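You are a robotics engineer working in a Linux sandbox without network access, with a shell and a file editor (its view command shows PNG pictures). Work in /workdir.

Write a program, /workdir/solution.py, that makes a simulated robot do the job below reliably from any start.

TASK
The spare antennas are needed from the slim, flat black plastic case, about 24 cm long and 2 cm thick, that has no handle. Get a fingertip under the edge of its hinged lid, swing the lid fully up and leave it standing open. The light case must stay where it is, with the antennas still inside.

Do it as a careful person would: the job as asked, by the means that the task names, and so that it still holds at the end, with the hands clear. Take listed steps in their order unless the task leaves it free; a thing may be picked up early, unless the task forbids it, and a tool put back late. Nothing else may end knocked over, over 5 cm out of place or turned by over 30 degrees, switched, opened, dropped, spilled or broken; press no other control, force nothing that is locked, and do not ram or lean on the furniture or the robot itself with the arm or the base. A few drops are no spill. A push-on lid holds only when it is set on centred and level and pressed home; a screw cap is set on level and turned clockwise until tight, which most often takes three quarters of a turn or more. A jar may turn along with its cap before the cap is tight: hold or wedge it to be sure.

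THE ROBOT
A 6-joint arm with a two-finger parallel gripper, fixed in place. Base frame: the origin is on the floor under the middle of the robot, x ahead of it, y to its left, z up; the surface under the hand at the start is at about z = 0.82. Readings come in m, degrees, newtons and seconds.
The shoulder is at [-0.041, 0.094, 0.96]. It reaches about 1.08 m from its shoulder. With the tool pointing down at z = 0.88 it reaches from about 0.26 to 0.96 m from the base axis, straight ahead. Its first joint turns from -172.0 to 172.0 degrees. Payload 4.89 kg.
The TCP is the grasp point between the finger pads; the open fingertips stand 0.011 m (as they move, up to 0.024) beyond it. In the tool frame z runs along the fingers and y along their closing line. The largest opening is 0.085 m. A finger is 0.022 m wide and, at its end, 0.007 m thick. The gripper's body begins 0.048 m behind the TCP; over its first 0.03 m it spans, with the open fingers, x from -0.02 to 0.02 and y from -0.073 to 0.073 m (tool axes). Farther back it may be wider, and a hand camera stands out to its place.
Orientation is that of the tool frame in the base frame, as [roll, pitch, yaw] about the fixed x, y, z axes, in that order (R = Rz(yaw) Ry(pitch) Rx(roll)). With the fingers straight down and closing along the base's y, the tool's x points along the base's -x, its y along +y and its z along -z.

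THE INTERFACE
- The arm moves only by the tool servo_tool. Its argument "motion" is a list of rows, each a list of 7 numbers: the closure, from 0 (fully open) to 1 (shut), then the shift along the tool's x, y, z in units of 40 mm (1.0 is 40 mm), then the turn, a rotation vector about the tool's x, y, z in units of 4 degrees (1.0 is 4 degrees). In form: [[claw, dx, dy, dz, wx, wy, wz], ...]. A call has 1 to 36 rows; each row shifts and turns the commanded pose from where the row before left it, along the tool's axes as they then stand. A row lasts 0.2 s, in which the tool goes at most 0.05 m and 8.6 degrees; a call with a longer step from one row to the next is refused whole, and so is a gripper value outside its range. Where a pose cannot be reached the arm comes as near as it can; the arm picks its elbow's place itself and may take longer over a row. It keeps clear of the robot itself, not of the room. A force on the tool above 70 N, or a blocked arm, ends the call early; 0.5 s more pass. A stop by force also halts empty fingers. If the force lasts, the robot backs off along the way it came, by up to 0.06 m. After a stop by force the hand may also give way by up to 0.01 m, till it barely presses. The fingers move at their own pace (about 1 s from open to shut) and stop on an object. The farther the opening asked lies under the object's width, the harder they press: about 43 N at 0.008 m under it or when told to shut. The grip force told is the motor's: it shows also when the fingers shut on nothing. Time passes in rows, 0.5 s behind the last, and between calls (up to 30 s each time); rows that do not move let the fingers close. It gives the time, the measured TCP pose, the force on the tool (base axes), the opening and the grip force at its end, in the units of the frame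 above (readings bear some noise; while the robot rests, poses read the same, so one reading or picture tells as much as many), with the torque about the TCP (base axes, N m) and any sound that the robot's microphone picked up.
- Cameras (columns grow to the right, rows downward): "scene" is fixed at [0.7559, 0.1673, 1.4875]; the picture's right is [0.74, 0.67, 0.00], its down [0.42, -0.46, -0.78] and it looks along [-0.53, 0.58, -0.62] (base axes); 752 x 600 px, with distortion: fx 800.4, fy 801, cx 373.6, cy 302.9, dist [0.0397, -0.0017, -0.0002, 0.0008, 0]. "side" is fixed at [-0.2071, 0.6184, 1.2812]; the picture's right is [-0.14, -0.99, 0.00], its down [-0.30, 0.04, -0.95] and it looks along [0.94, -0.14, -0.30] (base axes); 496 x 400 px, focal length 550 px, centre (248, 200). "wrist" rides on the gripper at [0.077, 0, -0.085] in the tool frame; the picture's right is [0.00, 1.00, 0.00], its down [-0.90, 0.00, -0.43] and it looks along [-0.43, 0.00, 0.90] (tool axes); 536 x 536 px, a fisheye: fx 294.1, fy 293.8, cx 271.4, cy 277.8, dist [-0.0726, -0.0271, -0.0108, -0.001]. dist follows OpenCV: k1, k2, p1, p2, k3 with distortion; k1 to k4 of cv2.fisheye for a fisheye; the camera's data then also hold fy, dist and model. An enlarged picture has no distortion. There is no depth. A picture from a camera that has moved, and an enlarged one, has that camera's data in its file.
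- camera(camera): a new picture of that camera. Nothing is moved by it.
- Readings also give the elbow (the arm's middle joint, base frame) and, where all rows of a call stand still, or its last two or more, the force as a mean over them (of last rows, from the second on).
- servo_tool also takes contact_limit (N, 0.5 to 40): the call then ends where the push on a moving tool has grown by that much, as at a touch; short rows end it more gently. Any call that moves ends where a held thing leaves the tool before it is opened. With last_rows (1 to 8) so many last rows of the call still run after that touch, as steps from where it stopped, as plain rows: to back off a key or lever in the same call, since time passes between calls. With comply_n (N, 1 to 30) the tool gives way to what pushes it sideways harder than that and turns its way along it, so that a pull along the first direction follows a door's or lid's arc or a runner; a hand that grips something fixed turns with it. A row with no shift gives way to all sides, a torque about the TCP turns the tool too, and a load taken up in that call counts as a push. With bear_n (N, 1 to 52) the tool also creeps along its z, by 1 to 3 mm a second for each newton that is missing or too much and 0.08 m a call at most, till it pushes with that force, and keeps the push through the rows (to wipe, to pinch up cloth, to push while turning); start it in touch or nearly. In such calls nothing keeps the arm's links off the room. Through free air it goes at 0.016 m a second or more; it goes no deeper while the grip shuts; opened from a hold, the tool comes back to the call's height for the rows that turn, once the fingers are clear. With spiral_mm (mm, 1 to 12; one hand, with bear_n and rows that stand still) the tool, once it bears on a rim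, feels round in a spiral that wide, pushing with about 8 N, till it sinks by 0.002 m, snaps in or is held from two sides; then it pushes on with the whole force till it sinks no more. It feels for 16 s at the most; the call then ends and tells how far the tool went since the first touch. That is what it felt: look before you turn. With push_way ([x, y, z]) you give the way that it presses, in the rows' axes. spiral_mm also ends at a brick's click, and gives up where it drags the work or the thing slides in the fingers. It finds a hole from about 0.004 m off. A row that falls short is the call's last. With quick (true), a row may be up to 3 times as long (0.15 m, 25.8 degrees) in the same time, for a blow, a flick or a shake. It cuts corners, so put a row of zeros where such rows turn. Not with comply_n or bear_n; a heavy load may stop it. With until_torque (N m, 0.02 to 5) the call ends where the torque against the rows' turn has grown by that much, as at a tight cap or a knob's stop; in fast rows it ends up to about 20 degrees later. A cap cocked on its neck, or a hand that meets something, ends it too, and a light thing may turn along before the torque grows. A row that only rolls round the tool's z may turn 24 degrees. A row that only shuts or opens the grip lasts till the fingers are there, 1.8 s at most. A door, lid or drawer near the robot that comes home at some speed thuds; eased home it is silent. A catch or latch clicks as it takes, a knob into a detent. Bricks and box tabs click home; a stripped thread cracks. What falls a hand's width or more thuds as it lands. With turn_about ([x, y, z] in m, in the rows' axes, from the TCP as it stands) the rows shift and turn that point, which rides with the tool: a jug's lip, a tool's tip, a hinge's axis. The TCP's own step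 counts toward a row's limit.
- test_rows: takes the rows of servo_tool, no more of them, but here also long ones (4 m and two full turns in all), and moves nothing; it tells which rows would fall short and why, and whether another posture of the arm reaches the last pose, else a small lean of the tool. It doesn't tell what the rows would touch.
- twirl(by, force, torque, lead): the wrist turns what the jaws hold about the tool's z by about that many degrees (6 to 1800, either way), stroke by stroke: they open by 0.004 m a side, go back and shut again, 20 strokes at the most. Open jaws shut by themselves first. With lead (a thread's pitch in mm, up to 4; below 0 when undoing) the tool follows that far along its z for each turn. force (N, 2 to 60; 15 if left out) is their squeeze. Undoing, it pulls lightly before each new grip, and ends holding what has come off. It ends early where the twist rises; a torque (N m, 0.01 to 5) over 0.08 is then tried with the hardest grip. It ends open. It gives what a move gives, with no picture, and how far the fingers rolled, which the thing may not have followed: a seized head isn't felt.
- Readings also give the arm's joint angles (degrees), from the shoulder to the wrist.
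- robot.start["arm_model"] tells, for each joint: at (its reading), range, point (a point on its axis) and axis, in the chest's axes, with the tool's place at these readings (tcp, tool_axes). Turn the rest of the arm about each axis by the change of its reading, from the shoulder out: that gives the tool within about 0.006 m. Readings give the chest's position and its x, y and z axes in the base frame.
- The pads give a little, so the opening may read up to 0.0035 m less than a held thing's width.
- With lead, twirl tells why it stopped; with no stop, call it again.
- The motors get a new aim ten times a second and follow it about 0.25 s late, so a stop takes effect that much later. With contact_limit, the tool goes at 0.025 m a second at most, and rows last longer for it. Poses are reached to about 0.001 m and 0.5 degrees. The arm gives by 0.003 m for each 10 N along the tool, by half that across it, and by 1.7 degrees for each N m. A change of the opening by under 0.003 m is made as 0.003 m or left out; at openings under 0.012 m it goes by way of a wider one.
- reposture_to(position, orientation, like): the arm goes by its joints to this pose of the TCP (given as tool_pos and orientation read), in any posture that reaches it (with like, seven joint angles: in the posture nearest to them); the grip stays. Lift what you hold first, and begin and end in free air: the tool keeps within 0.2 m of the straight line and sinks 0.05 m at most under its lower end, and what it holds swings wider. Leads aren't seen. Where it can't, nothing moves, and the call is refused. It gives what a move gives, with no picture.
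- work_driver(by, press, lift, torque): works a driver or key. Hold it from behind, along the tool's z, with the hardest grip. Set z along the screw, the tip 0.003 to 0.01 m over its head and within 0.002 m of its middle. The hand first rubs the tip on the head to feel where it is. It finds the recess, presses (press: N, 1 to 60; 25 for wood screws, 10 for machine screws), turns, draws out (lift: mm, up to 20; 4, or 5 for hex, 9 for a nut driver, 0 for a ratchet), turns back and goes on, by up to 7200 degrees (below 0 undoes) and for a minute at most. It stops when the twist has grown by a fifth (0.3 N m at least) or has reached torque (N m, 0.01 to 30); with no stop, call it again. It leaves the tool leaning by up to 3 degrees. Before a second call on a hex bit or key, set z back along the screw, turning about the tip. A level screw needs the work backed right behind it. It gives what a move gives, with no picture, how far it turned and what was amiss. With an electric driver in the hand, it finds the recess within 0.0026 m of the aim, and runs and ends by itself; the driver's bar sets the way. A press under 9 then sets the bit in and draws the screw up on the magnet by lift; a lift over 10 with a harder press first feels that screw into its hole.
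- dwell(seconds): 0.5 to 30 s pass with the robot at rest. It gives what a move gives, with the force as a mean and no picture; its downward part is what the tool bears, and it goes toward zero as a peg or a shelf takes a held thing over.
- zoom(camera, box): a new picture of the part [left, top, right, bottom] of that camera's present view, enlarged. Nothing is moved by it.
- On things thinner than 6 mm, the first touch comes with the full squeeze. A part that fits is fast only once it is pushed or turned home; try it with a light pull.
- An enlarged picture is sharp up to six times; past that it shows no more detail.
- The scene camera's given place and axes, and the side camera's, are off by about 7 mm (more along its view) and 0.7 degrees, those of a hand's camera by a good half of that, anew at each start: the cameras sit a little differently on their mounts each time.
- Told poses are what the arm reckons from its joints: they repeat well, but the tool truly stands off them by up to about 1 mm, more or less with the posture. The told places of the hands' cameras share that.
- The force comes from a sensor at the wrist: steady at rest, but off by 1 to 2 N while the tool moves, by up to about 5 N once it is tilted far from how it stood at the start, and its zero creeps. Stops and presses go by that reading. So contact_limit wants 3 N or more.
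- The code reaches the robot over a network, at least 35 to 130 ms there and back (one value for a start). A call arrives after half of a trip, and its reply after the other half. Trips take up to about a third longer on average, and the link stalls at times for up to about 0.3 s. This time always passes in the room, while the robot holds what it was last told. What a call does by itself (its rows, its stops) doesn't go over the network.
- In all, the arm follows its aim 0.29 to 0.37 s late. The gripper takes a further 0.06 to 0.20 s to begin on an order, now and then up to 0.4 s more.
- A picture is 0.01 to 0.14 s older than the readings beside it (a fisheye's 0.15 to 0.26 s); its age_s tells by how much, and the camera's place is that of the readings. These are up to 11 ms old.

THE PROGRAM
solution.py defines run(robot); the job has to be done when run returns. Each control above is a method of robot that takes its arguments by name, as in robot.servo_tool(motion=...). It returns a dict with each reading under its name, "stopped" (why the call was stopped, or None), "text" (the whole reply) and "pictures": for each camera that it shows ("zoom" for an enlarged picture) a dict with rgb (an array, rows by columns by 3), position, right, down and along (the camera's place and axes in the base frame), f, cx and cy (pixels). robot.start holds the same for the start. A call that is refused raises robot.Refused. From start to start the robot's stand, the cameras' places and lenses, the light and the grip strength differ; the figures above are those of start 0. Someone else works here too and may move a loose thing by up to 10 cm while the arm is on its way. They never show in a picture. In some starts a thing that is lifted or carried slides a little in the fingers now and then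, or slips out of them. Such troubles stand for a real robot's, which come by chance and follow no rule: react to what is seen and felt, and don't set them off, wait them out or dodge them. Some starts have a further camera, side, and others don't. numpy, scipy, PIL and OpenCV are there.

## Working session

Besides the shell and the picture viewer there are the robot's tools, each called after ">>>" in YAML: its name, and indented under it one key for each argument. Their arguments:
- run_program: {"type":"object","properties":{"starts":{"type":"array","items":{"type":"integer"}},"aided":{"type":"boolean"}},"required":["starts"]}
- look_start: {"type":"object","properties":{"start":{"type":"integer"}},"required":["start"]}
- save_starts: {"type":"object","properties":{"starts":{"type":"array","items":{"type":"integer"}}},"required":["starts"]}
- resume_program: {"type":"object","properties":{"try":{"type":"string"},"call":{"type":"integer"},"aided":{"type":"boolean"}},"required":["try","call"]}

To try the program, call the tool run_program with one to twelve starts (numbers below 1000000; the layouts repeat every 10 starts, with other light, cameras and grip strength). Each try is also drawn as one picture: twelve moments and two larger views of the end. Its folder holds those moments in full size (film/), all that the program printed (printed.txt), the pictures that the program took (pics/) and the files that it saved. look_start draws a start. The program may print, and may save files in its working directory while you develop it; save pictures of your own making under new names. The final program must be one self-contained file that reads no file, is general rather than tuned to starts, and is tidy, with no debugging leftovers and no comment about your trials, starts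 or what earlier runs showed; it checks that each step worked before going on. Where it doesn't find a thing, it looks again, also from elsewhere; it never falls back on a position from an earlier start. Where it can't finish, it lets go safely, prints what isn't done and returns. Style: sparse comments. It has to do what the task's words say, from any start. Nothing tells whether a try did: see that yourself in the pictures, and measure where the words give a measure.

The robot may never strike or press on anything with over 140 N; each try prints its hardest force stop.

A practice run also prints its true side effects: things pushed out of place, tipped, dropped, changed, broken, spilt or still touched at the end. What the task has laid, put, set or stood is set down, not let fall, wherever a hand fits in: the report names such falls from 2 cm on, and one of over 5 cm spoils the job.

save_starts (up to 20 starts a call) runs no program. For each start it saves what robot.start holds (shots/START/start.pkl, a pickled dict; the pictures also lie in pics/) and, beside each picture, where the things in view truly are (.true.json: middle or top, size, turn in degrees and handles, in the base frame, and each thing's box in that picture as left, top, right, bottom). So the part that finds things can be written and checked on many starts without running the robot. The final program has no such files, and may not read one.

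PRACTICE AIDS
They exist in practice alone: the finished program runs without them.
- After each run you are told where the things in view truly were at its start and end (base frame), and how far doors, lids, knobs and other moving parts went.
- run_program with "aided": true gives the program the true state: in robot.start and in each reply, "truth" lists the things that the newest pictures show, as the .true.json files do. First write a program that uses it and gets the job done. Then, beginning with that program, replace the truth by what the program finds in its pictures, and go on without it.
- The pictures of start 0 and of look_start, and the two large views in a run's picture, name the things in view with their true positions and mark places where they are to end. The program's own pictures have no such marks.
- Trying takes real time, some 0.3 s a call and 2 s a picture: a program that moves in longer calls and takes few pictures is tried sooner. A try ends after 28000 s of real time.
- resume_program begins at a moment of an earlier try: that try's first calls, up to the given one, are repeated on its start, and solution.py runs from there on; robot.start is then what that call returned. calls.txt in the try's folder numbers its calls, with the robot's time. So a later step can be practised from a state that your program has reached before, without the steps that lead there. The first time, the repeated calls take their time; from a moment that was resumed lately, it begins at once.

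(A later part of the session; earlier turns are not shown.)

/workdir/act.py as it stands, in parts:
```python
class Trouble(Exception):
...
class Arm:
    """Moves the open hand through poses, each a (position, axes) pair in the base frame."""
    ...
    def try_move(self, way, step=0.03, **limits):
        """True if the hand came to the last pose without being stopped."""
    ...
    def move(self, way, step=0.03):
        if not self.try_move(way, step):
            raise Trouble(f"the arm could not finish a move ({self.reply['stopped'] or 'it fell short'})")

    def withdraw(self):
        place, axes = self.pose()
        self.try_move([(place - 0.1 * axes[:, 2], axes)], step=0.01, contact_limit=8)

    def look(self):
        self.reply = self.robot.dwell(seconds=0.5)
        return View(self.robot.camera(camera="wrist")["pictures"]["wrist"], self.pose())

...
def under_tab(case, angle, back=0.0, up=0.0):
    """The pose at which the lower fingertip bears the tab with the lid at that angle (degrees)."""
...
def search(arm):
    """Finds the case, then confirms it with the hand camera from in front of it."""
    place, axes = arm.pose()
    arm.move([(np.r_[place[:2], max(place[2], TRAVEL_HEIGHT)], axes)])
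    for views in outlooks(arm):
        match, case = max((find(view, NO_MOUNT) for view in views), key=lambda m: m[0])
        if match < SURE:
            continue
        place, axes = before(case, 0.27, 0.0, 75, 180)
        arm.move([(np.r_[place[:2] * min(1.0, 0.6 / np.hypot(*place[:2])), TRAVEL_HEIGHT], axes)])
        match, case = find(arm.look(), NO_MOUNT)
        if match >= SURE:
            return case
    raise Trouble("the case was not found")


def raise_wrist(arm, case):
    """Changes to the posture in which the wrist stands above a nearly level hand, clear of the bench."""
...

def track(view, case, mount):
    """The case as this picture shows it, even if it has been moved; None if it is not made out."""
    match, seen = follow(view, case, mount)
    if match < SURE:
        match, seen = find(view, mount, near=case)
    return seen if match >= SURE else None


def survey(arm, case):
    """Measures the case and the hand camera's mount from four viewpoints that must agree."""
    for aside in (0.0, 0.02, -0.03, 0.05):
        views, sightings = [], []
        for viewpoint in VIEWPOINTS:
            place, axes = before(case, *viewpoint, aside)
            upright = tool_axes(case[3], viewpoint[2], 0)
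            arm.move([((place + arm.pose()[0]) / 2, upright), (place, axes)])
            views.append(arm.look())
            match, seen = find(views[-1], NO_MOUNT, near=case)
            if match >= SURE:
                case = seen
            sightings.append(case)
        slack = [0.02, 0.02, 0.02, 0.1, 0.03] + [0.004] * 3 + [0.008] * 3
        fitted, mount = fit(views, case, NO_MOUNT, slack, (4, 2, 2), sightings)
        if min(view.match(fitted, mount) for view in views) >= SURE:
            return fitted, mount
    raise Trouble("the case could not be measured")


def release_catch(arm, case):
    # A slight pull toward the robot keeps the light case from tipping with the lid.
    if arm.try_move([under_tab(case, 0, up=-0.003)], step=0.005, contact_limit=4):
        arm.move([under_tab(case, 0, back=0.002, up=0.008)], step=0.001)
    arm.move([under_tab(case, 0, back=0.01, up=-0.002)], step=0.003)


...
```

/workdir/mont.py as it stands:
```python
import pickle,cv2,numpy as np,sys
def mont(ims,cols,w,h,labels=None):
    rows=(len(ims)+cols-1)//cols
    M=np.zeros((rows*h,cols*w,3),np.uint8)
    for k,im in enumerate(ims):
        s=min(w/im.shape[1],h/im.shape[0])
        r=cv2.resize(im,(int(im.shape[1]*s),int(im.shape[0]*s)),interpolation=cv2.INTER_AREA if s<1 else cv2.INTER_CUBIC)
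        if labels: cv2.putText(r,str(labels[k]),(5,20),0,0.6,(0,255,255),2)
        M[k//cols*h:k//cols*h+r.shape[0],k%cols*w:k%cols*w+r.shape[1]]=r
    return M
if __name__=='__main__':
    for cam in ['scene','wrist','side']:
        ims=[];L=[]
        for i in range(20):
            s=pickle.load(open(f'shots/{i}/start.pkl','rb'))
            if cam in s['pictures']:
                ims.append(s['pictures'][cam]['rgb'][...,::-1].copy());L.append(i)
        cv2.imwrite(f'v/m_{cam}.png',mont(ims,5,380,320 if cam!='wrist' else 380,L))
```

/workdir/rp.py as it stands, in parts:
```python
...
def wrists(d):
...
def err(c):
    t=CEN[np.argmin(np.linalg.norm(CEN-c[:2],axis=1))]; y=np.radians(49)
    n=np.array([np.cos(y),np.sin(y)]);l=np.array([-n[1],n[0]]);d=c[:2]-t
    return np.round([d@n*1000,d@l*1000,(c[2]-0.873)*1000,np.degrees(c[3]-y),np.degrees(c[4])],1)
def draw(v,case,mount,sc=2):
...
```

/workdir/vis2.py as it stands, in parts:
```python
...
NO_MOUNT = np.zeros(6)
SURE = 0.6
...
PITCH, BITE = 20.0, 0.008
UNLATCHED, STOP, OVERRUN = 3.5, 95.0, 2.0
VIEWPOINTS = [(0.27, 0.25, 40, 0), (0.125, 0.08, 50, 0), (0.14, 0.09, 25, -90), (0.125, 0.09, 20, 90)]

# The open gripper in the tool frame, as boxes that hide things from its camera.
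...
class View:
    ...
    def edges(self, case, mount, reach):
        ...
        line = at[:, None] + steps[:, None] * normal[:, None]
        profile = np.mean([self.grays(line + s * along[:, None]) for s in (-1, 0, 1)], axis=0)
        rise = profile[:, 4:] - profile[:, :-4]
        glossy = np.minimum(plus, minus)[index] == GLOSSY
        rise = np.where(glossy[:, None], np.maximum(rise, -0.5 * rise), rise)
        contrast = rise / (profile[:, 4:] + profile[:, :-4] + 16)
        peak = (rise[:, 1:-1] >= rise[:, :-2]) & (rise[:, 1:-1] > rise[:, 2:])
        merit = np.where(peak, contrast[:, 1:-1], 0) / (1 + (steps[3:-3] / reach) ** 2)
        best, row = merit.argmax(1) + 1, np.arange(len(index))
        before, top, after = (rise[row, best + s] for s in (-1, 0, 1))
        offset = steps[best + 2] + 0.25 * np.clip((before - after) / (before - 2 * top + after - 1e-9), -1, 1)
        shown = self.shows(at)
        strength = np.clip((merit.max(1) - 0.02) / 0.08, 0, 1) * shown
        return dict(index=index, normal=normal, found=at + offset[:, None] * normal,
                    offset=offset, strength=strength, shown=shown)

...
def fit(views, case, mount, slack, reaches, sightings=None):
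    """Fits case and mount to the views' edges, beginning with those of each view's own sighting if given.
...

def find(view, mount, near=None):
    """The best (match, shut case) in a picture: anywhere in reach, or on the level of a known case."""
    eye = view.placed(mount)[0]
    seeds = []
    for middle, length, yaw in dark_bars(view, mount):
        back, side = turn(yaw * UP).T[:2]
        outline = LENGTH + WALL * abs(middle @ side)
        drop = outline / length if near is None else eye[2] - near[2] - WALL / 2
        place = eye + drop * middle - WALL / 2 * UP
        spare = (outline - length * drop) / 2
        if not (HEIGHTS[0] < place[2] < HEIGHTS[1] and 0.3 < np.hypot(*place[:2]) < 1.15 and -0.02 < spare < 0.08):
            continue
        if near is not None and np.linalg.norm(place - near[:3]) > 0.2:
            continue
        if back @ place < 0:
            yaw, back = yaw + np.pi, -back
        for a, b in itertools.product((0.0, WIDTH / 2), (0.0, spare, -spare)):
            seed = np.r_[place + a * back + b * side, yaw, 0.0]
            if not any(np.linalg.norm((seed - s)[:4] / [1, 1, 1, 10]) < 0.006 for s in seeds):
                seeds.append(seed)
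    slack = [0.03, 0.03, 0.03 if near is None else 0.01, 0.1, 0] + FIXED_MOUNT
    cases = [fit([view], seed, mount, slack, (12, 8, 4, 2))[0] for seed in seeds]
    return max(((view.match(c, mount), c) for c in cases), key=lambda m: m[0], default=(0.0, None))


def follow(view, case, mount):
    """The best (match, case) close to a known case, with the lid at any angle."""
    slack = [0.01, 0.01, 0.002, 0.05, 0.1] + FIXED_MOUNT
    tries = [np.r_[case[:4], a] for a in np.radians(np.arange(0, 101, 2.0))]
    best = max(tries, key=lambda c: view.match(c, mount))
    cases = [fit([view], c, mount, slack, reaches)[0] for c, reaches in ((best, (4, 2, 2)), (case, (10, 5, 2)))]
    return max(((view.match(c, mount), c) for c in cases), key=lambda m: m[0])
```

>>> run_program:
  starts: [104,106,107,108,109,110,111,112]
  aided: true

```text
start 104: the program ran to its end; ended at 58 s after 38 calls; force stops 0; side effects: none; picture: runs/011_start104/film.png
truly, at the start (base frame, m): antenna case lid middle [0.435, 0.717, 0.895], turned to -0.0 degrees (shut 0.0, open 95.0); inverter test button middle [-0.092, 0.474, 0.995], slid to -0.0 (shut 0.0, open 0.004); inverter middle [-0.106, 0.559, 0.905], turned 45.0 degrees; dust blower power switch middle [0.366, 0.159, 0.958], turned to -0.0 degrees (shut 0.0, open 50.0); dust blower middle [0.356, 0.252, 0.924], turned -143.0 degrees
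truly, at the end (base frame, m): antenna case lid middle [0.454, 0.74, 0.921], turned to 95.0 degrees (shut 0.0, open 95.0); video antenna middle [0.478, 0.683, 0.883], turned 139.0 degrees; antenna case middle [0.436, 0.719, 0.883], turned 49.0 degrees; video antenna middle [0.395, 0.755, 0.883], turned 139.0 degrees; inverter plug middle [0.115, 0.921, 0.95], turned -45.0 degrees; inverter cord middle [0.053, 0.812, 0.839]; dust blower middle [0.356, 0.252, 0.924], turned -143.0 degrees; inverter test button middle [-0.092, 0.474, 0.995], slid to -0.0 (shut 0.0, open 0.004); dust blower power switch middle [0.366, 0.159, 0.958], turned to -0.0 degrees (shut 0.0, open 50.0)
truly, parts that move: antenna case lid turns from 0 (shut) to 95 (open) degrees: -0 at the start, -0 to 95 on the way, 95 at the end; inverter test button slides from 0 (shut) to 4 (open) mm: -0 at the start, -0 to -0 on the way, -0 at the end; dust blower power switch turns from 0 (shut) to 50 (open) degrees: -0 at the start, -0 to -0 on the way, -0 at the end
f0.00 f0.90 f0.34 f0.82 f0.87 f0.86 f0.74 f0.90 
  S [0.4, 1.2, -0.2, 0.1, 0.8] [ 6.37 -2.71 -2.62 -5.92  7.85 -1.24]
  F0.78 [0.7, 1.0, 0.2, 0.3, 0.5] lid -0.0 moved [-0.0, -0.0, -0.0, -0.0] 
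  F0.63 [-0.1, 1.2, 0.7, 0.1, -3.0] lid 12.8 moved [-0.0, -0.0, -0.0, -0.0] 
  F0.76 [-0.1, 1.0, -0.6, 0.2, 0.0] lid 95.0 moved [1.4, -0.1, -0.0, -0.0] The lid stands open at 95 degrees; the case is 1 mm from where it was measured.

start 106: the program ran to its end; ended at 60 s after 38 calls; force stops 0; side effects: none; picture: runs/011_start106/film.png
truly, at the start (base frame, m): antenna case lid middle [0.506, 0.647, 0.895], turned to -0.0 degrees (shut 0.0, open 95.0); dust blower power switch middle [0.437, 0.088, 0.958], turned to -0.0 degrees (shut 0.0, open 50.0); dust blower middle [0.426, 0.181, 0.924], turned -143.0 degrees; antenna case middle [0.506, 0.648, 0.883], turned 49.0 degrees
truly, at the end (base frame, m): antenna case lid middle [0.525, 0.669, 0.921], turned to 94.3 degrees (shut 0.0, open 95.0); video antenna middle [0.548, 0.612, 0.883], turned 139.0 degrees; antenna case middle [0.507, 0.648, 0.883], turned 49.0 degrees; video antenna middle [0.465, 0.684, 0.883], turned 139.0 degrees; inverter plug middle [0.186, 0.85, 0.95], turned -45.0 degrees; inverter cord middle [0.124, 0.741, 0.839]; dust blower middle [0.426, 0.181, 0.924], turned -143.0 degrees
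truly, parts that move: antenna case lid turns from 0 (shut) to 95 (open) degrees: -0 at the start, -0 to 94.3 on the way, 94.3 at the end; dust blower power switch turns from 0 (shut) to 50 (open) degrees: -0 at the start, -0 to -0 on the way, -0 at the end
f0.22 f0.89 f0.95 f0.79 f0.81 f0.85 f0.72 f0.87 
  S [-0.7, -0.0, -0.5, 0.0, 0.6] [-1.67 -1.34 -2.63 -0.33  0.44 -1.93]
  F0.81 [-0.8, 0.5, -0.1, 0.2, 0.5] lid -0.0 moved [-0.0, -0.0, -0.0, -0.0] 
  F0.87 [-0.6, 0.4, -0.1, 0.1, 0.4] lid 7.4 moved [-0.0, -0.0, -0.0, -0.0] 
  F0.70 [-0.2, -0.3, -1.1, 0.2, -0.5] lid 94.3 moved [0.8, 0.7, -0.0, -0.0] The lid stands open at 94 degrees; the case is 1 mm from where it was measured.

start 107: the program ran to its end; ended at 60 s after 38 calls; force stops 0; side effects: none; picture: runs/011_start107/film.png
truly, at the start (base frame, m): antenna case lid middle [0.435, 0.717, 0.895], turned to -0.0 degrees (shut 0.0, open 95.0); inverter middle [-0.106, 0.559, 0.905], turned 45.0 degrees; antenna case middle [0.436, 0.718, 0.883], turned 49.0 degrees; inverter cord middle [0.053, 0.812, 0.839]; dust blower power switch middle [0.366, 0.159, 0.958], turned to -0.0 degrees (shut 0.0, open 50.0); inverter plug middle [0.115, 0.921, 0.95], turned -45.0 degrees; dust blower middle [0.356, 0.252, 0.924], turned -143.0 degrees
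truly, at the end (base frame, m): antenna case lid middle [0.454, 0.74, 0.921], turned to 94.3 degrees (shut 0.0, open 95.0); antenna case middle [0.436, 0.72, 0.883], turned 49.0 degrees; video antenna middle [0.478, 0.683, 0.883], turned 139.0 degrees; video antenna middle [0.395, 0.756, 0.883], turned 139.0 degrees; inverter plug middle [0.115, 0.921, 0.95], turned -45.0 degrees; inverter cord middle [0.053, 0.812, 0.839]; dust blower middle [0.356, 0.252, 0.924], turned -143.0 degrees
truly, parts that move: antenna case lid turns from 0 (shut) to 95 (open) degrees: -0 at the start, -0 to 94.3 on the way, 94.3 at the end; dust blower power switch turns from 0 (shut) to 50 (open) degrees: -0 at the start, -0 to -0 on the way, -0 at the end
f0.33 f0.86 f0.94 f0.84 f0.78 f0.85 f0.71 f0.86 
  S [-0.5, 1.1, -1.0, 0.1, 0.7] [-2.46  2.63 -6.43  1.48  0.6  -5.58]
  F0.85 [-0.7, 1.2, -0.6, 0.2, 0.6] lid -0.0 moved [-0.0, -0.0, -0.0, -0.0] 
  F0.80 [-0.7, 1.3, -0.9, 0.0, 0.4] lid 11.5 moved [-0.0, -0.0, -0.0, -0.0] 
  F0.69 [-0.1, 1.8, -1.5, -0.1, -0.0] lid 94.3 moved [1.4, -0.1, -0.0, -0.0] The lid stands open at 94 degrees; the case is 2 mm from where it was measured.

start 108: the program ran to its end; ended at 61 s after 38 calls; force stops 0; side effects: none; picture: runs/011_start108/film.png
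truly, at the start (base frame, m): antenna case lid middle [0.47, 0.682, 0.895], turned to -0.0 degrees (shut 0.0, open 95.0); dust blower power switch middle [0.401, 0.124, 0.958], turned to -0.0 degrees (shut 0.0, open 50.0); dust blower middle [0.391, 0.216, 0.924], turned -143.0 degrees; dust blower cord middle [0.723, 0.218, 0.832]
truly, at the end (base frame, m): antenna case lid middle [0.489, 0.704, 0.921], turned to 94.1 degrees (shut 0.0, open 95.0); video antenna middle [0.513, 0.648, 0.883], turned 139.0 degrees; antenna case middle [0.472, 0.684, 0.883], turned 49.0 degrees; video antenna middle [0.43, 0.72, 0.883], turned 139.0 degrees; inverter plug middle [0.15, 0.885, 0.95], turned -45.0 degrees; inverter cord middle [0.088, 0.777, 0.839]; dust blower middle [0.391, 0.216, 0.924], turned -143.0 degrees; inverter test button middle [-0.057, 0.438, 0.995], slid to -0.0 (shut 0.0, open 0.004); dust blower power switch middle [0.401, 0.124, 0.958], turned to -0.0 degrees (shut 0.0, open 50.0)
truly, parts that move: antenna case lid turns from 0 (shut) to 95 (open) degrees: -0 at the start, -0 to 94.1 on the way, 94.1 at the end; dust blower power switch turns from 0 (shut) to 50 (open) degrees: -0 at the start, -0 to -0 on the way, -0 at the end; inverter test button slides from 0 (shut) to 4 (open) mm: -0 at the start, -0 to -0 on the way, -0 at the end
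f0.34 f0.84 f0.94 f0.76 f0.78 f0.85 f0.71 f0.83 
  S [-0.2, -1.1, -0.7, -0.1, 0.6] [ 2.68  2.27  0.09 -9.7  -6.31 -0.92]
  F0.80 [-0.6, -0.9, -0.6, 0.0, 0.4] lid -0.0 moved [-0.0, -0.0, -0.0, -0.0] 
  F0.65 [-0.4, -0.6, -0.7, -0.0, 0.1] lid 11.9 moved [-0.0, -0.0, -0.0, -0.0] 
  F0.65 [-0.0, -0.5, -1.5, 0.0, -0.6] lid 94.1 moved [1.4, -0.1, -0.0, -0.0] The lid stands open at 94 degrees; the case is 2 mm from where it was measured.

start 109: the program ran to its end; ended at 60 s after 38 calls; force stops 0; side effects: none; picture: runs/011_start109/film.png
truly, at the start (base frame, m): antenna case lid middle [0.506, 0.647, 0.895], turned to -0.0 degrees (shut 0.0, open 95.0); inverter test button middle [-0.021, 0.403, 0.995], slid to -0.0 (shut 0.0, open 0.004); inverter plug middle [0.186, 0.85, 0.95], turned -45.0 degrees; inverter middle [-0.035, 0.488, 0.905], turned 45.0 degrees; inverter cord middle [0.124, 0.741, 0.839]; antenna case middle [0.506, 0.648, 0.883], turned 49.0 degrees; inverter output lead middle [0.063, 0.758, 0.826]
truly, at the end (base frame, m): antenna case lid middle [0.525, 0.67, 0.921], turned to 95.0 degrees (shut 0.0, open 95.0); video antenna middle [0.549, 0.613, 0.883], turned 139.0 degrees; antenna case middle [0.508, 0.649, 0.883], turned 49.0 degrees; video antenna middle [0.466, 0.685, 0.883], turned 139.0 degrees; inverter plug middle [0.186, 0.85, 0.95], turned -45.0 degrees; inverter cord middle [0.124, 0.741, 0.839]; dust blower middle [0.426, 0.181, 0.924], turned -143.0 degrees; inverter test button middle [-0.021, 0.403, 0.995], slid to -0.0 (shut 0.0, open 0.004)
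truly, parts that move: antenna case lid turns from 0 (shut) to 95 (open) degrees: -0 at the start, -0 to 95 on the way, 95 at the end; inverter test button slides from 0 (shut) to 4 (open) mm: -0 at the start, -0 to -0 on the way, -0 at the end; dust blower power switch turns from 0 (shut) to 50 (open) degrees: -0 at the start, -0 to -0 on the way, -0 at the end
f0.20 f0.86 f0.78 f0.83 f0.86 f0.80 f0.76 f0.90 
  S [1.3, -0.2, -1.3, 0.2, 1.0] [ 1.98  1.08 -3.17  3.18  6.63  1.78]
  F0.86 [1.4, 0.1, -1.0, 0.2, 0.7] lid -0.0 moved [-0.0, -0.0, -0.0, -0.0] 
  F0.83 [1.6, 0.0, -1.0, 0.2, 0.5] lid 9.8 moved [-0.0, -0.0, -0.0, -0.0] 
  F0.72 [1.2, -0.7, -1.4, 0.4, -0.4] lid 95.0 moved [2.2, 0.6, -0.0, -0.0] The lid stands open at 95 degrees; the case is 2 mm from where it was measured.

start 110: the program ran to its end; ended at 59 s after 38 calls; force stops 0; side effects: none; picture: runs/011_start110/film.png
truly, at the start (base frame, m): antenna case lid middle [0.506, 0.647, 0.895], turned to -0.0 degrees (shut 0.0, open 95.0); dust blower power switch middle [0.437, 0.088, 0.958], turned to -0.0 degrees (shut 0.0, open 50.0); dust blower middle [0.426, 0.181, 0.924], turned -143.0 degrees; antenna case middle [0.506, 0.648, 0.883], turned 49.0 degrees
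truly, at the end (base frame, m): antenna case lid middle [0.525, 0.669, 0.921], turned to 94.7 degrees (shut 0.0, open 95.0); antenna case middle [0.508, 0.648, 0.883], turned 49.0 degrees; video antenna middle [0.549, 0.612, 0.883], turned 139.0 degrees; video antenna middle [0.466, 0.684, 0.883], turned 139.0 degrees; inverter plug middle [0.186, 0.85, 0.95], turned -45.0 degrees; inverter cord middle [0.124, 0.741, 0.839]; dust blower middle [0.426, 0.181, 0.924], turned -143.0 degrees
truly, parts that move: antenna case lid turns from 0 (shut) to 95 (open) degrees: -0 at the start, -0 to 94.7 on the way, 94.7 at the end; dust blower power switch turns from 0 (shut) to 50 (open) degrees: -0 at the start, -0 to -0 on the way, -0 at the end
f0.92 f0.88 f0.92 f0.85 f0.89 f0.84 f0.78 f0.90 
  S [-0.6, 0.7, 0.2, -0.1, 0.8] [-2.18  3.21 -4.78  0.43  4.67  0.96]
  F0.88 [-0.7, 0.9, 0.8, -0.0, 0.6] lid -0.0 moved [-0.0, -0.0, -0.0, -0.0] 
  F0.81 [-0.5, 0.5, 0.8, 0.0, 0.4] lid 11.1 moved [-0.0, -0.0, -0.0, -0.0] 
  F0.73 [-0.5, 0.6, -0.1, 0.2, -0.1] lid 94.7 moved [1.4, -0.1, -0.0, -0.0] The lid stands open at 95 degrees; the case is 2 mm from where it was measured.

start 111: the program ran to its end; ended at 62 s after 38 calls; force stops 0; side effects: none; picture: runs/011_start111/film.png
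truly, at the start (base frame, m): antenna case lid middle [0.435, 0.717, 0.895], turned to -0.0 degrees (shut 0.0, open 95.0); antenna case middle [0.436, 0.718, 0.883], turned 49.0 degrees; inverter middle [-0.106, 0.559, 0.905], turned 45.0 degrees; dust blower power switch middle [0.366, 0.159, 0.958], turned to -0.0 degrees (shut 0.0, open 50.0); dust blower middle [0.356, 0.252, 0.924], turned -143.0 degrees
truly, at the end (base frame, m): antenna case lid middle [0.454, 0.739, 0.921], turned to 94.8 degrees (shut 0.0, open 95.0); antenna case middle [0.436, 0.719, 0.883], turned 49.0 degrees; video antenna middle [0.478, 0.683, 0.883], turned 139.0 degrees; video antenna middle [0.395, 0.755, 0.883], turned 139.0 degrees; inverter plug middle [0.115, 0.921, 0.95], turned -45.0 degrees; inverter cord middle [0.053, 0.812, 0.839]; dust blower middle [0.356, 0.252, 0.924], turned -143.0 degrees; dust blower power switch middle [0.366, 0.159, 0.958], turned to -0.0 degrees (shut 0.0, open 50.0)
truly, parts that move: antenna case lid turns from 0 (shut) to 95 (open) degrees: -0 at the start, -0 to 94.8 on the way, 94.8 at the end; dust blower power switch turns from 0 (shut) to 50 (open) degrees: -0 at the start, -0 to -0 on the way, -0 at the end
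f0.26 f0.76 f0.92 f0.87 f0.90 f0.86 f0.78 f0.87 
  S [-0.6, 0.8, 0.1, -0.0, 0.8] [ 4.91  2.49  1.75 -6.06  1.3  -4.43]
  F0.80 [-0.4, 0.9, 0.2, -0.0, 0.6] lid -0.0 moved [-0.0, -0.0, -0.0, -0.0] 
  F0.75 [-0.5, 1.3, -0.0, 0.0, 0.4] lid 9.8 moved [-0.0, -0.0, -0.0, -0.0] 
  F0.70 [-1.1, 1.1, -0.7, -0.2, -0.1] lid 94.8 moved [1.4, -0.1, -0.0, -0.0] The lid stands open at 95 degrees; the case is 1 mm from where it was measured.

start 112: the program ran to its end; ended at 63 s after 38 calls; force stops 0; side effects: none; picture: runs/011_start112/film.png
truly, at the start (base frame, m): antenna case lid middle [0.47, 0.682, 0.895], turned to -0.0 degrees (shut 0.0, open 95.0); dust blower power switch middle [0.401, 0.124, 0.958], turned to -0.0 degrees (shut 0.0, open 50.0); dust blower middle [0.391, 0.216, 0.924], turned -143.0 degrees; antenna case middle [0.471, 0.683, 0.883], turned 49.0 degrees
truly, at the end (base frame, m): antenna case lid middle [0.489, 0.704, 0.921], turned to 94.3 degrees (shut 0.0, open 95.0); video antenna middle [0.513, 0.648, 0.883], turned 139.0 degrees; antenna case middle [0.472, 0.683, 0.883], turned 49.0 degrees; video antenna middle [0.43, 0.719, 0.883], turned 139.0 degrees; inverter plug middle [0.15, 0.885, 0.95], turned -45.0 degrees; inverter cord middle [0.088, 0.777, 0.839]; dust blower middle [0.391, 0.216, 0.924], turned -143.0 degrees; dust blower power switch middle [0.401, 0.124, 0.958], turned to -0.0 degrees (shut 0.0, open 50.0)
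truly, parts that move: antenna case lid turns from 0 (shut) to 95 (open) degrees: -0 at the start, -0 to 94.3 on the way, 94.3 at the end; dust blower power switch turns from 0 (shut) to 50 (open) degrees: -0 at the start, -0 to -0 on the way, -0 at the end
f0.33 f0.85 f0.94 f0.89 f0.91 f0.82 f0.83 f0.88 
  S [-0.5, -0.9, 0.2, 0.1, 0.9] [ 0.08 -1.44  1.3   3.22  1.55  6.79]
  F0.86 [-0.6, -0.9, 0.3, 0.2, 0.6] lid -0.0 moved [-0.0, -0.0, -0.0, -0.0] 
  F0.85 [-0.6, -0.8, 0.3, 0.2, 0.4] lid 8.8 moved [-0.0, -0.0, -0.0, -0.0] 
  F0.75 [-0.6, -0.2, -0.3, 0.4, 0.1] lid 94.3 moved [0.7, -0.8, -0.0, -0.0] The lid stands open at 94 degrees; the case is 1 mm from where it was measured.
```

```bash
cd /workdir && cat vis2.py act.py > solution.py && cat > t7.py <<'EOF'
from rp import *
from mont import mont
Z=np.zeros(6); ims=[]
for d in ('runs/011_start104','runs/011_start108'):
    V=wrists(d); m,c=S.find(V[2],Z); ss=[]
    for v in V[3:7]:
        m,c=S.find(v,Z,c); ss.append(c)
    c,mt=S.fit(V[3:7],c,Z,[0.02, 0.02, 0.02, 0.1, 0.03] + [0.004] * 3 + [0.008] * 3,(4,2,2),ss)
    for v in V[7:]:
        m,c=S.follow(v,c,mt); print(round(m,2),err(c)); ims.append(draw(v,c,mt,3)[150:1350,350:1000])
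cv2.imwrite('v/m.png',mont(ims,3,520,960))
EOF
python3 t7.py
```

```text
0.78 [0.4 0.8 0.2 0.3 0.5]
0.63 [-0.4  1.1  0.7  0.1  9.8]
0.76 [ 1.   0.7 -0.6  0.2 95. ]
0.8 [-0.9 -0.6 -0.6  0.   0.4]
0.65 [-0.7 -0.2 -0.7 -0.  12. ]
0.65 [ 1.  -0.3 -1.6  0.  93.5]
```

View /workdir/v/m.png

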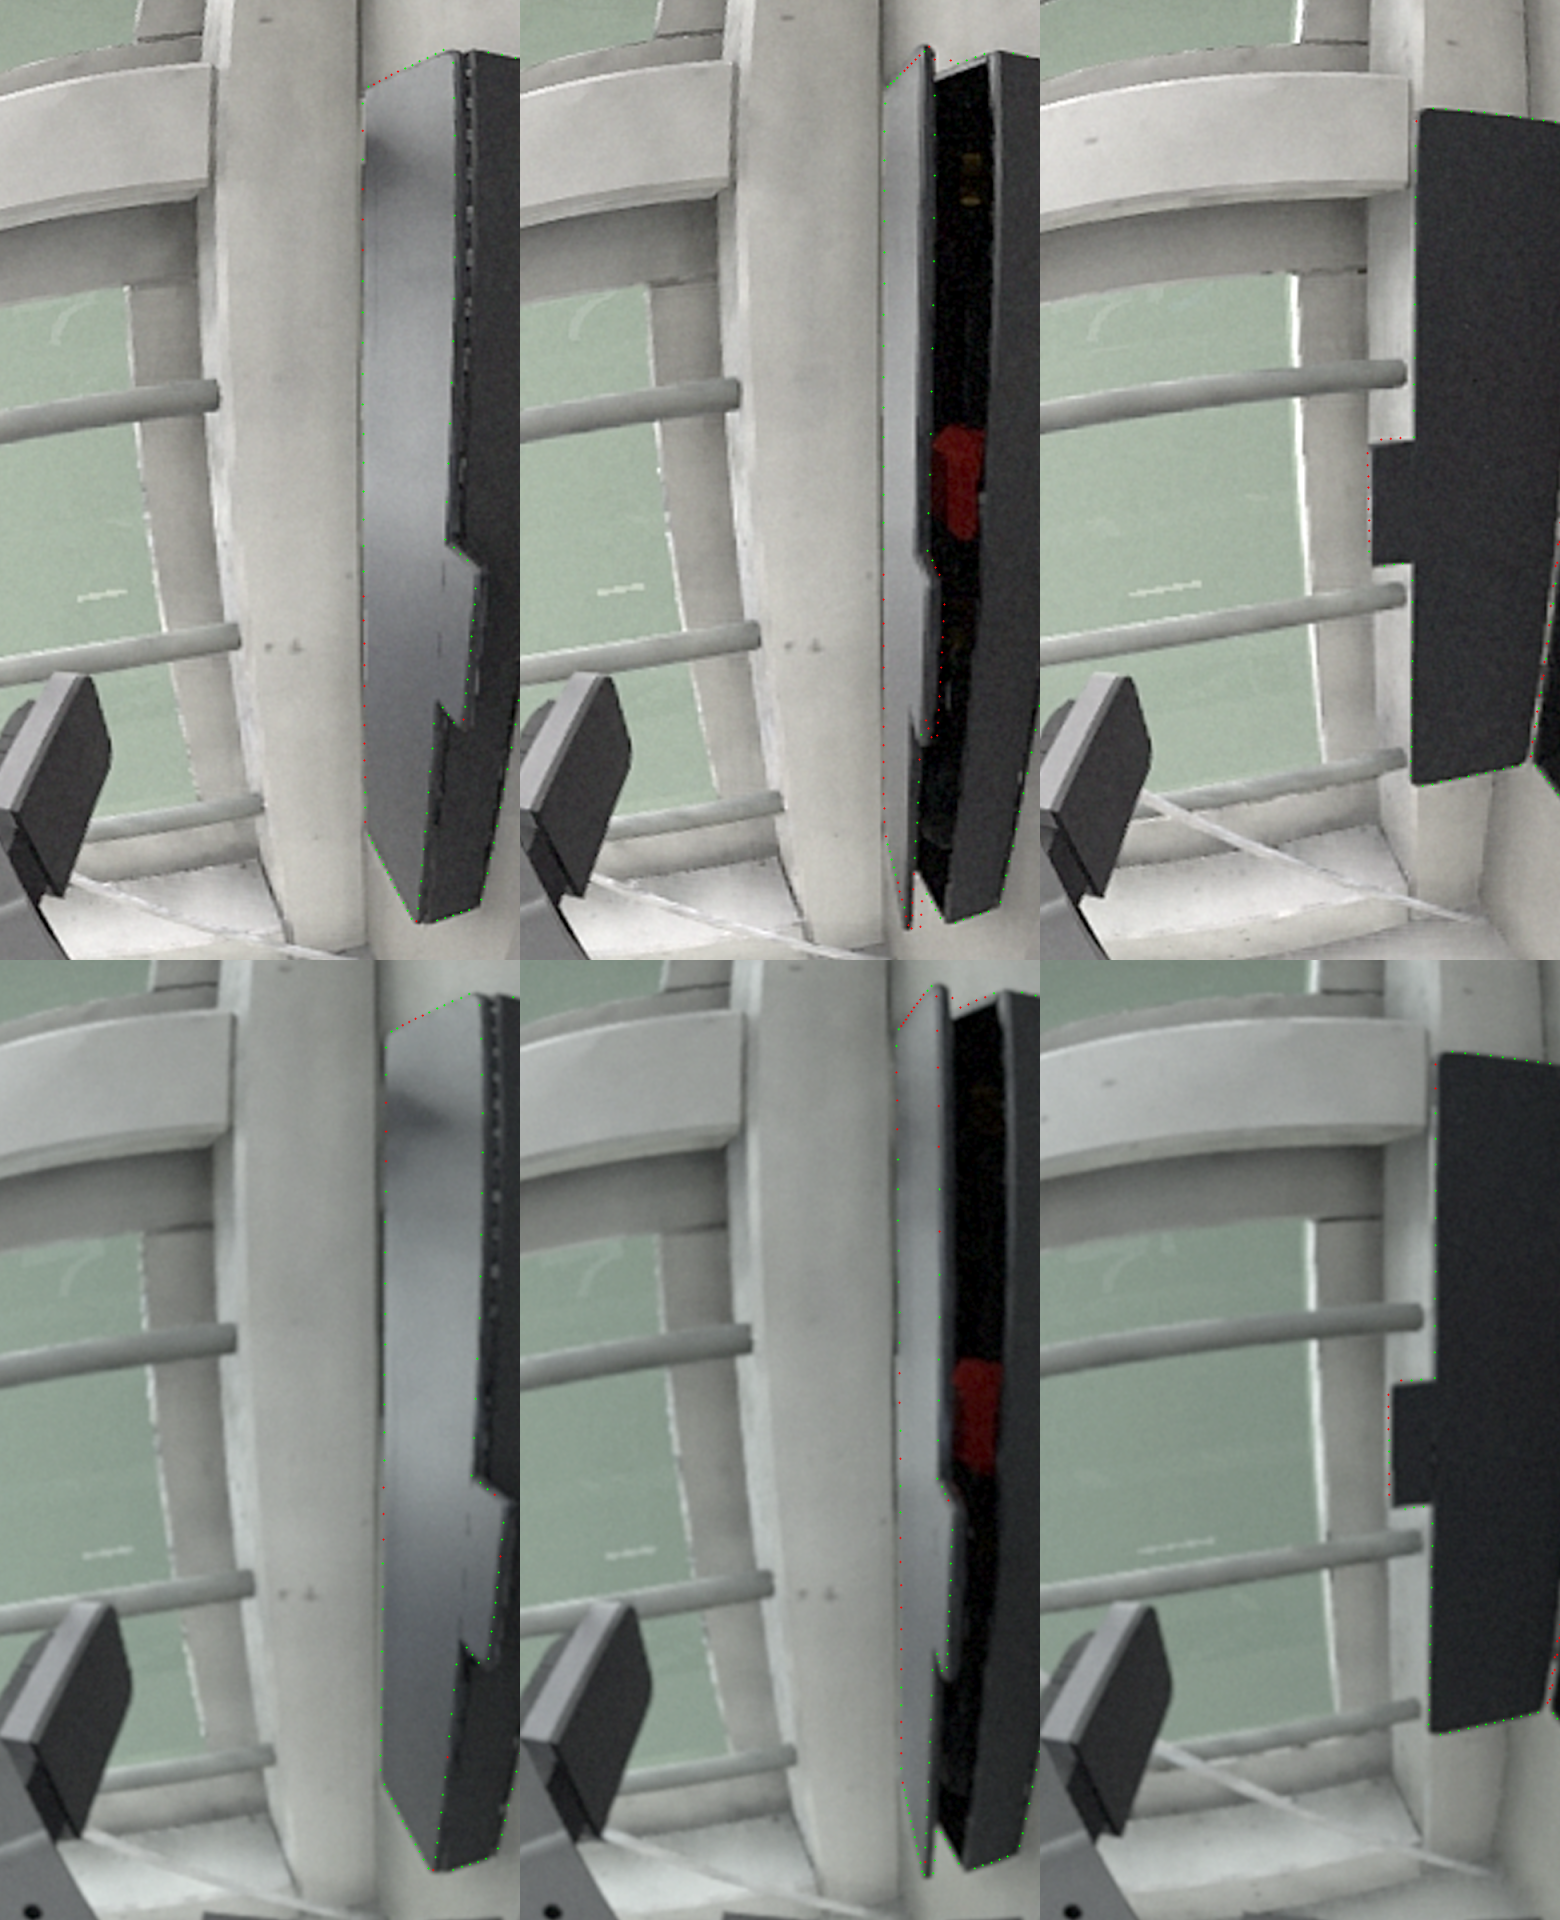

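```bash
cd /workdir && python3 - <<'EOF'
s=open('vis2.py').read()
s=s.replace('3.5, 95.0, 2.0','3.5, 95.0, 3.0')
s=s.replace('''VIEWPOINTS = [(0.27, 0.25, 40, 0), (0.125, 0.08, 50, 0), (0.14, 0.09, 25, -90), (0.125, 0.09, 20, 90)]
''','''# Viewpoints: metres ahead of and above the hinge, then the hand's pitch and roll in degrees.
FAR, OVER, LEFT, RIGHT = (0.27, 0.25, 40, 0), (0.125, 0.08, 50, 0), (0.14, 0.09, 25, -90), (0.125, 0.09, 20, 90)
''')
open('vis2.py','w').write(s)
a=open('act.py').read()
a=a.replace(a[a.index('def track('):a.index('def survey(')],'')
a=a.replace('for viewpoint in VIEWPOINTS:','for viewpoint in (FAR, OVER, LEFT, RIGHT):')
a=a.replace(a[a.index('def release_catch'):],'''def observe(arm, case, mount, first=None):
    """The case and its lid as they now stand; looks from farther off until they are made out."""
    poses = [before(case, *viewpoint) for viewpoint in (RIGHT, OVER, FAR)]
    for pose in ([first] if first else []) + poses:
        arm.move([pose], step=0.015)
        view = arm.look()
        match, seen = best([follow(view, case, mount), find(view, mount, near=case)])
        if match >= SURE:
            return seen
    raise Trouble("the case was lost from sight")


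def release_catch(arm, case):
    arm.move([under_tab(case, 0, back=0.03, up=-0.003)], step=0.015)
    if arm.try_move([under_tab(case, 0, up=-0.003)], step=0.005, contact_limit=4):
        # A slight pull toward the robot keeps the light case from tipping with its lid.
        arm.move([under_tab(case, 0, back=0.002, up=0.008)], step=0.001)
        arm.move([under_tab(case, 0, back=0.008, up=-0.002)], step=0.003)
    arm.move([under_tab(case, 0, back=0.02, up=-0.002)], step=0.005)


def swing_lid(arm, case):
    start = max(np.degrees(case[4]) - 7, 0)
    arm.move([under_tab(case, start, back=0.03)], step=0.015)
    arc = [under_tab(case, angle) for angle in np.linspace(start, STOP + OVERRUN, 28)]
    arm.try_move(arc, step=0.004, contact_limit=5)


def open_lid(arm, case, mount):
    """Takes the step that the lid's angle calls for, and looks at what it did."""
    for _ in range(8):
        if case[4] > np.radians(UNLATCHED):
            swing_lid(arm, case)
        else:
            expected, case = case, observe(arm, case, mount, under_tab(case, 0, back=0.03, up=-0.003))
            if np.linalg.norm((case - expected) / [0.006, 0.006, 0.006, 0.05, 0.05]) < 1:
                release_catch(arm, case)
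        case = observe(arm, case, mount)
        if case[4] > np.radians(STOP - 2.5):
            return case
    raise Trouble(f"the lid stands at {np.degrees(case[4]):.0f} degrees and is not fully up")


def run(robot):
    arm = Arm(robot)
    try:
        case = search(arm)
        raise_wrist(arm, case)
        case, mount = survey(arm, case)
        opened = open_lid(arm, case, mount)
        arm.move([before(opened, 0.24, 0.2, 40, 90)])
        print(f"The lid stands open at {np.degrees(opened[4]):.0f} degrees; "
              f"the case is {1000 * np.linalg.norm((opened - case)[:2]):.0f} mm from where it was measured.")
    except (Trouble, robot.Refused) as problem:
        print(f"The job is not done: {problem}.")
        with contextlib.suppress(robot.Refused):
            arm.withdraw()
''')
a=a.replace('max((find(view, NO_MOUNT) for view in views), key=lambda m: m[0])','best(find(view, NO_MOUNT) for view in views)')
open('act.py','w').write(a)
s=open('vis2.py').read()
s=s.replace('return max(((view.match(c, mount), c) for c in cases), key=lambda m: m[0], default=(0.0, None))','return best((view.match(c, mount), c) for c in cases)')
s=s.replace('''    best = max(tries, key=lambda c: view.match(c, mount))
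    cases = [fit([view], c, mount, slack, reaches)[0] for c, reaches in ((best, (4, 2, 2)), (case, (10, 5, 2)))]
    return max(((view.match(c, mount), c) for c in cases), key=lambda m: m[0])''','''    seed = best((view.match(c, mount), c) for c in tries)[1]
    cases = [fit([view], c, mount, slack, reaches)[0] for c, reaches in ((seed, (4, 2, 2)), (seed, (10, 5, 2)))]
    return best((view.match(c, mount), c) for c in cases)''')
s=s.replace('''def find(view''','''def best(matches):
    return max(matches, key=lambda m: m[0], default=(0.0, None))


def find(view''')
s=s.replace('''        best, row = merit.argmax(1) + 1, np.arange(len(index))
        before, top, after = (rise[row, best + s] for s in (-1, 0, 1))
        offset = steps[best + 2] + 0.25 * np.clip((before - after) / (before - 2 * top + after - 1e-9), -1, 1)''','''        column, row = merit.argmax(1) + 1, np.arange(len(index))
        inner, top, outer = (rise[row, column + s] for s in (-1, 0, 1))
        offset = steps[column + 2] + 0.25 * np.clip((inner - outer) / (inner - 2 * top + outer - 1e-9), -1, 1)''')
s=s.replace('''    cases = [fit([view], c, mount, slack, reaches)[0] for c, reaches in ((seed, (4, 2, 2)), (seed, (10, 5, 2)))]
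''','''    rounds = [(seed, (4, 2, 2)), (seed, (10, 5, 2)), (case, (10, 5, 2))]
    cases = [fit([view], c, mount, slack, reaches)[0] for c, reaches in rounds]
''')
open('vis2.py','w').write(s)
EOF
cat vis2.py act.py devtail.py > solution.py; python3 -c "import solution"
```

```text
(no output)
```

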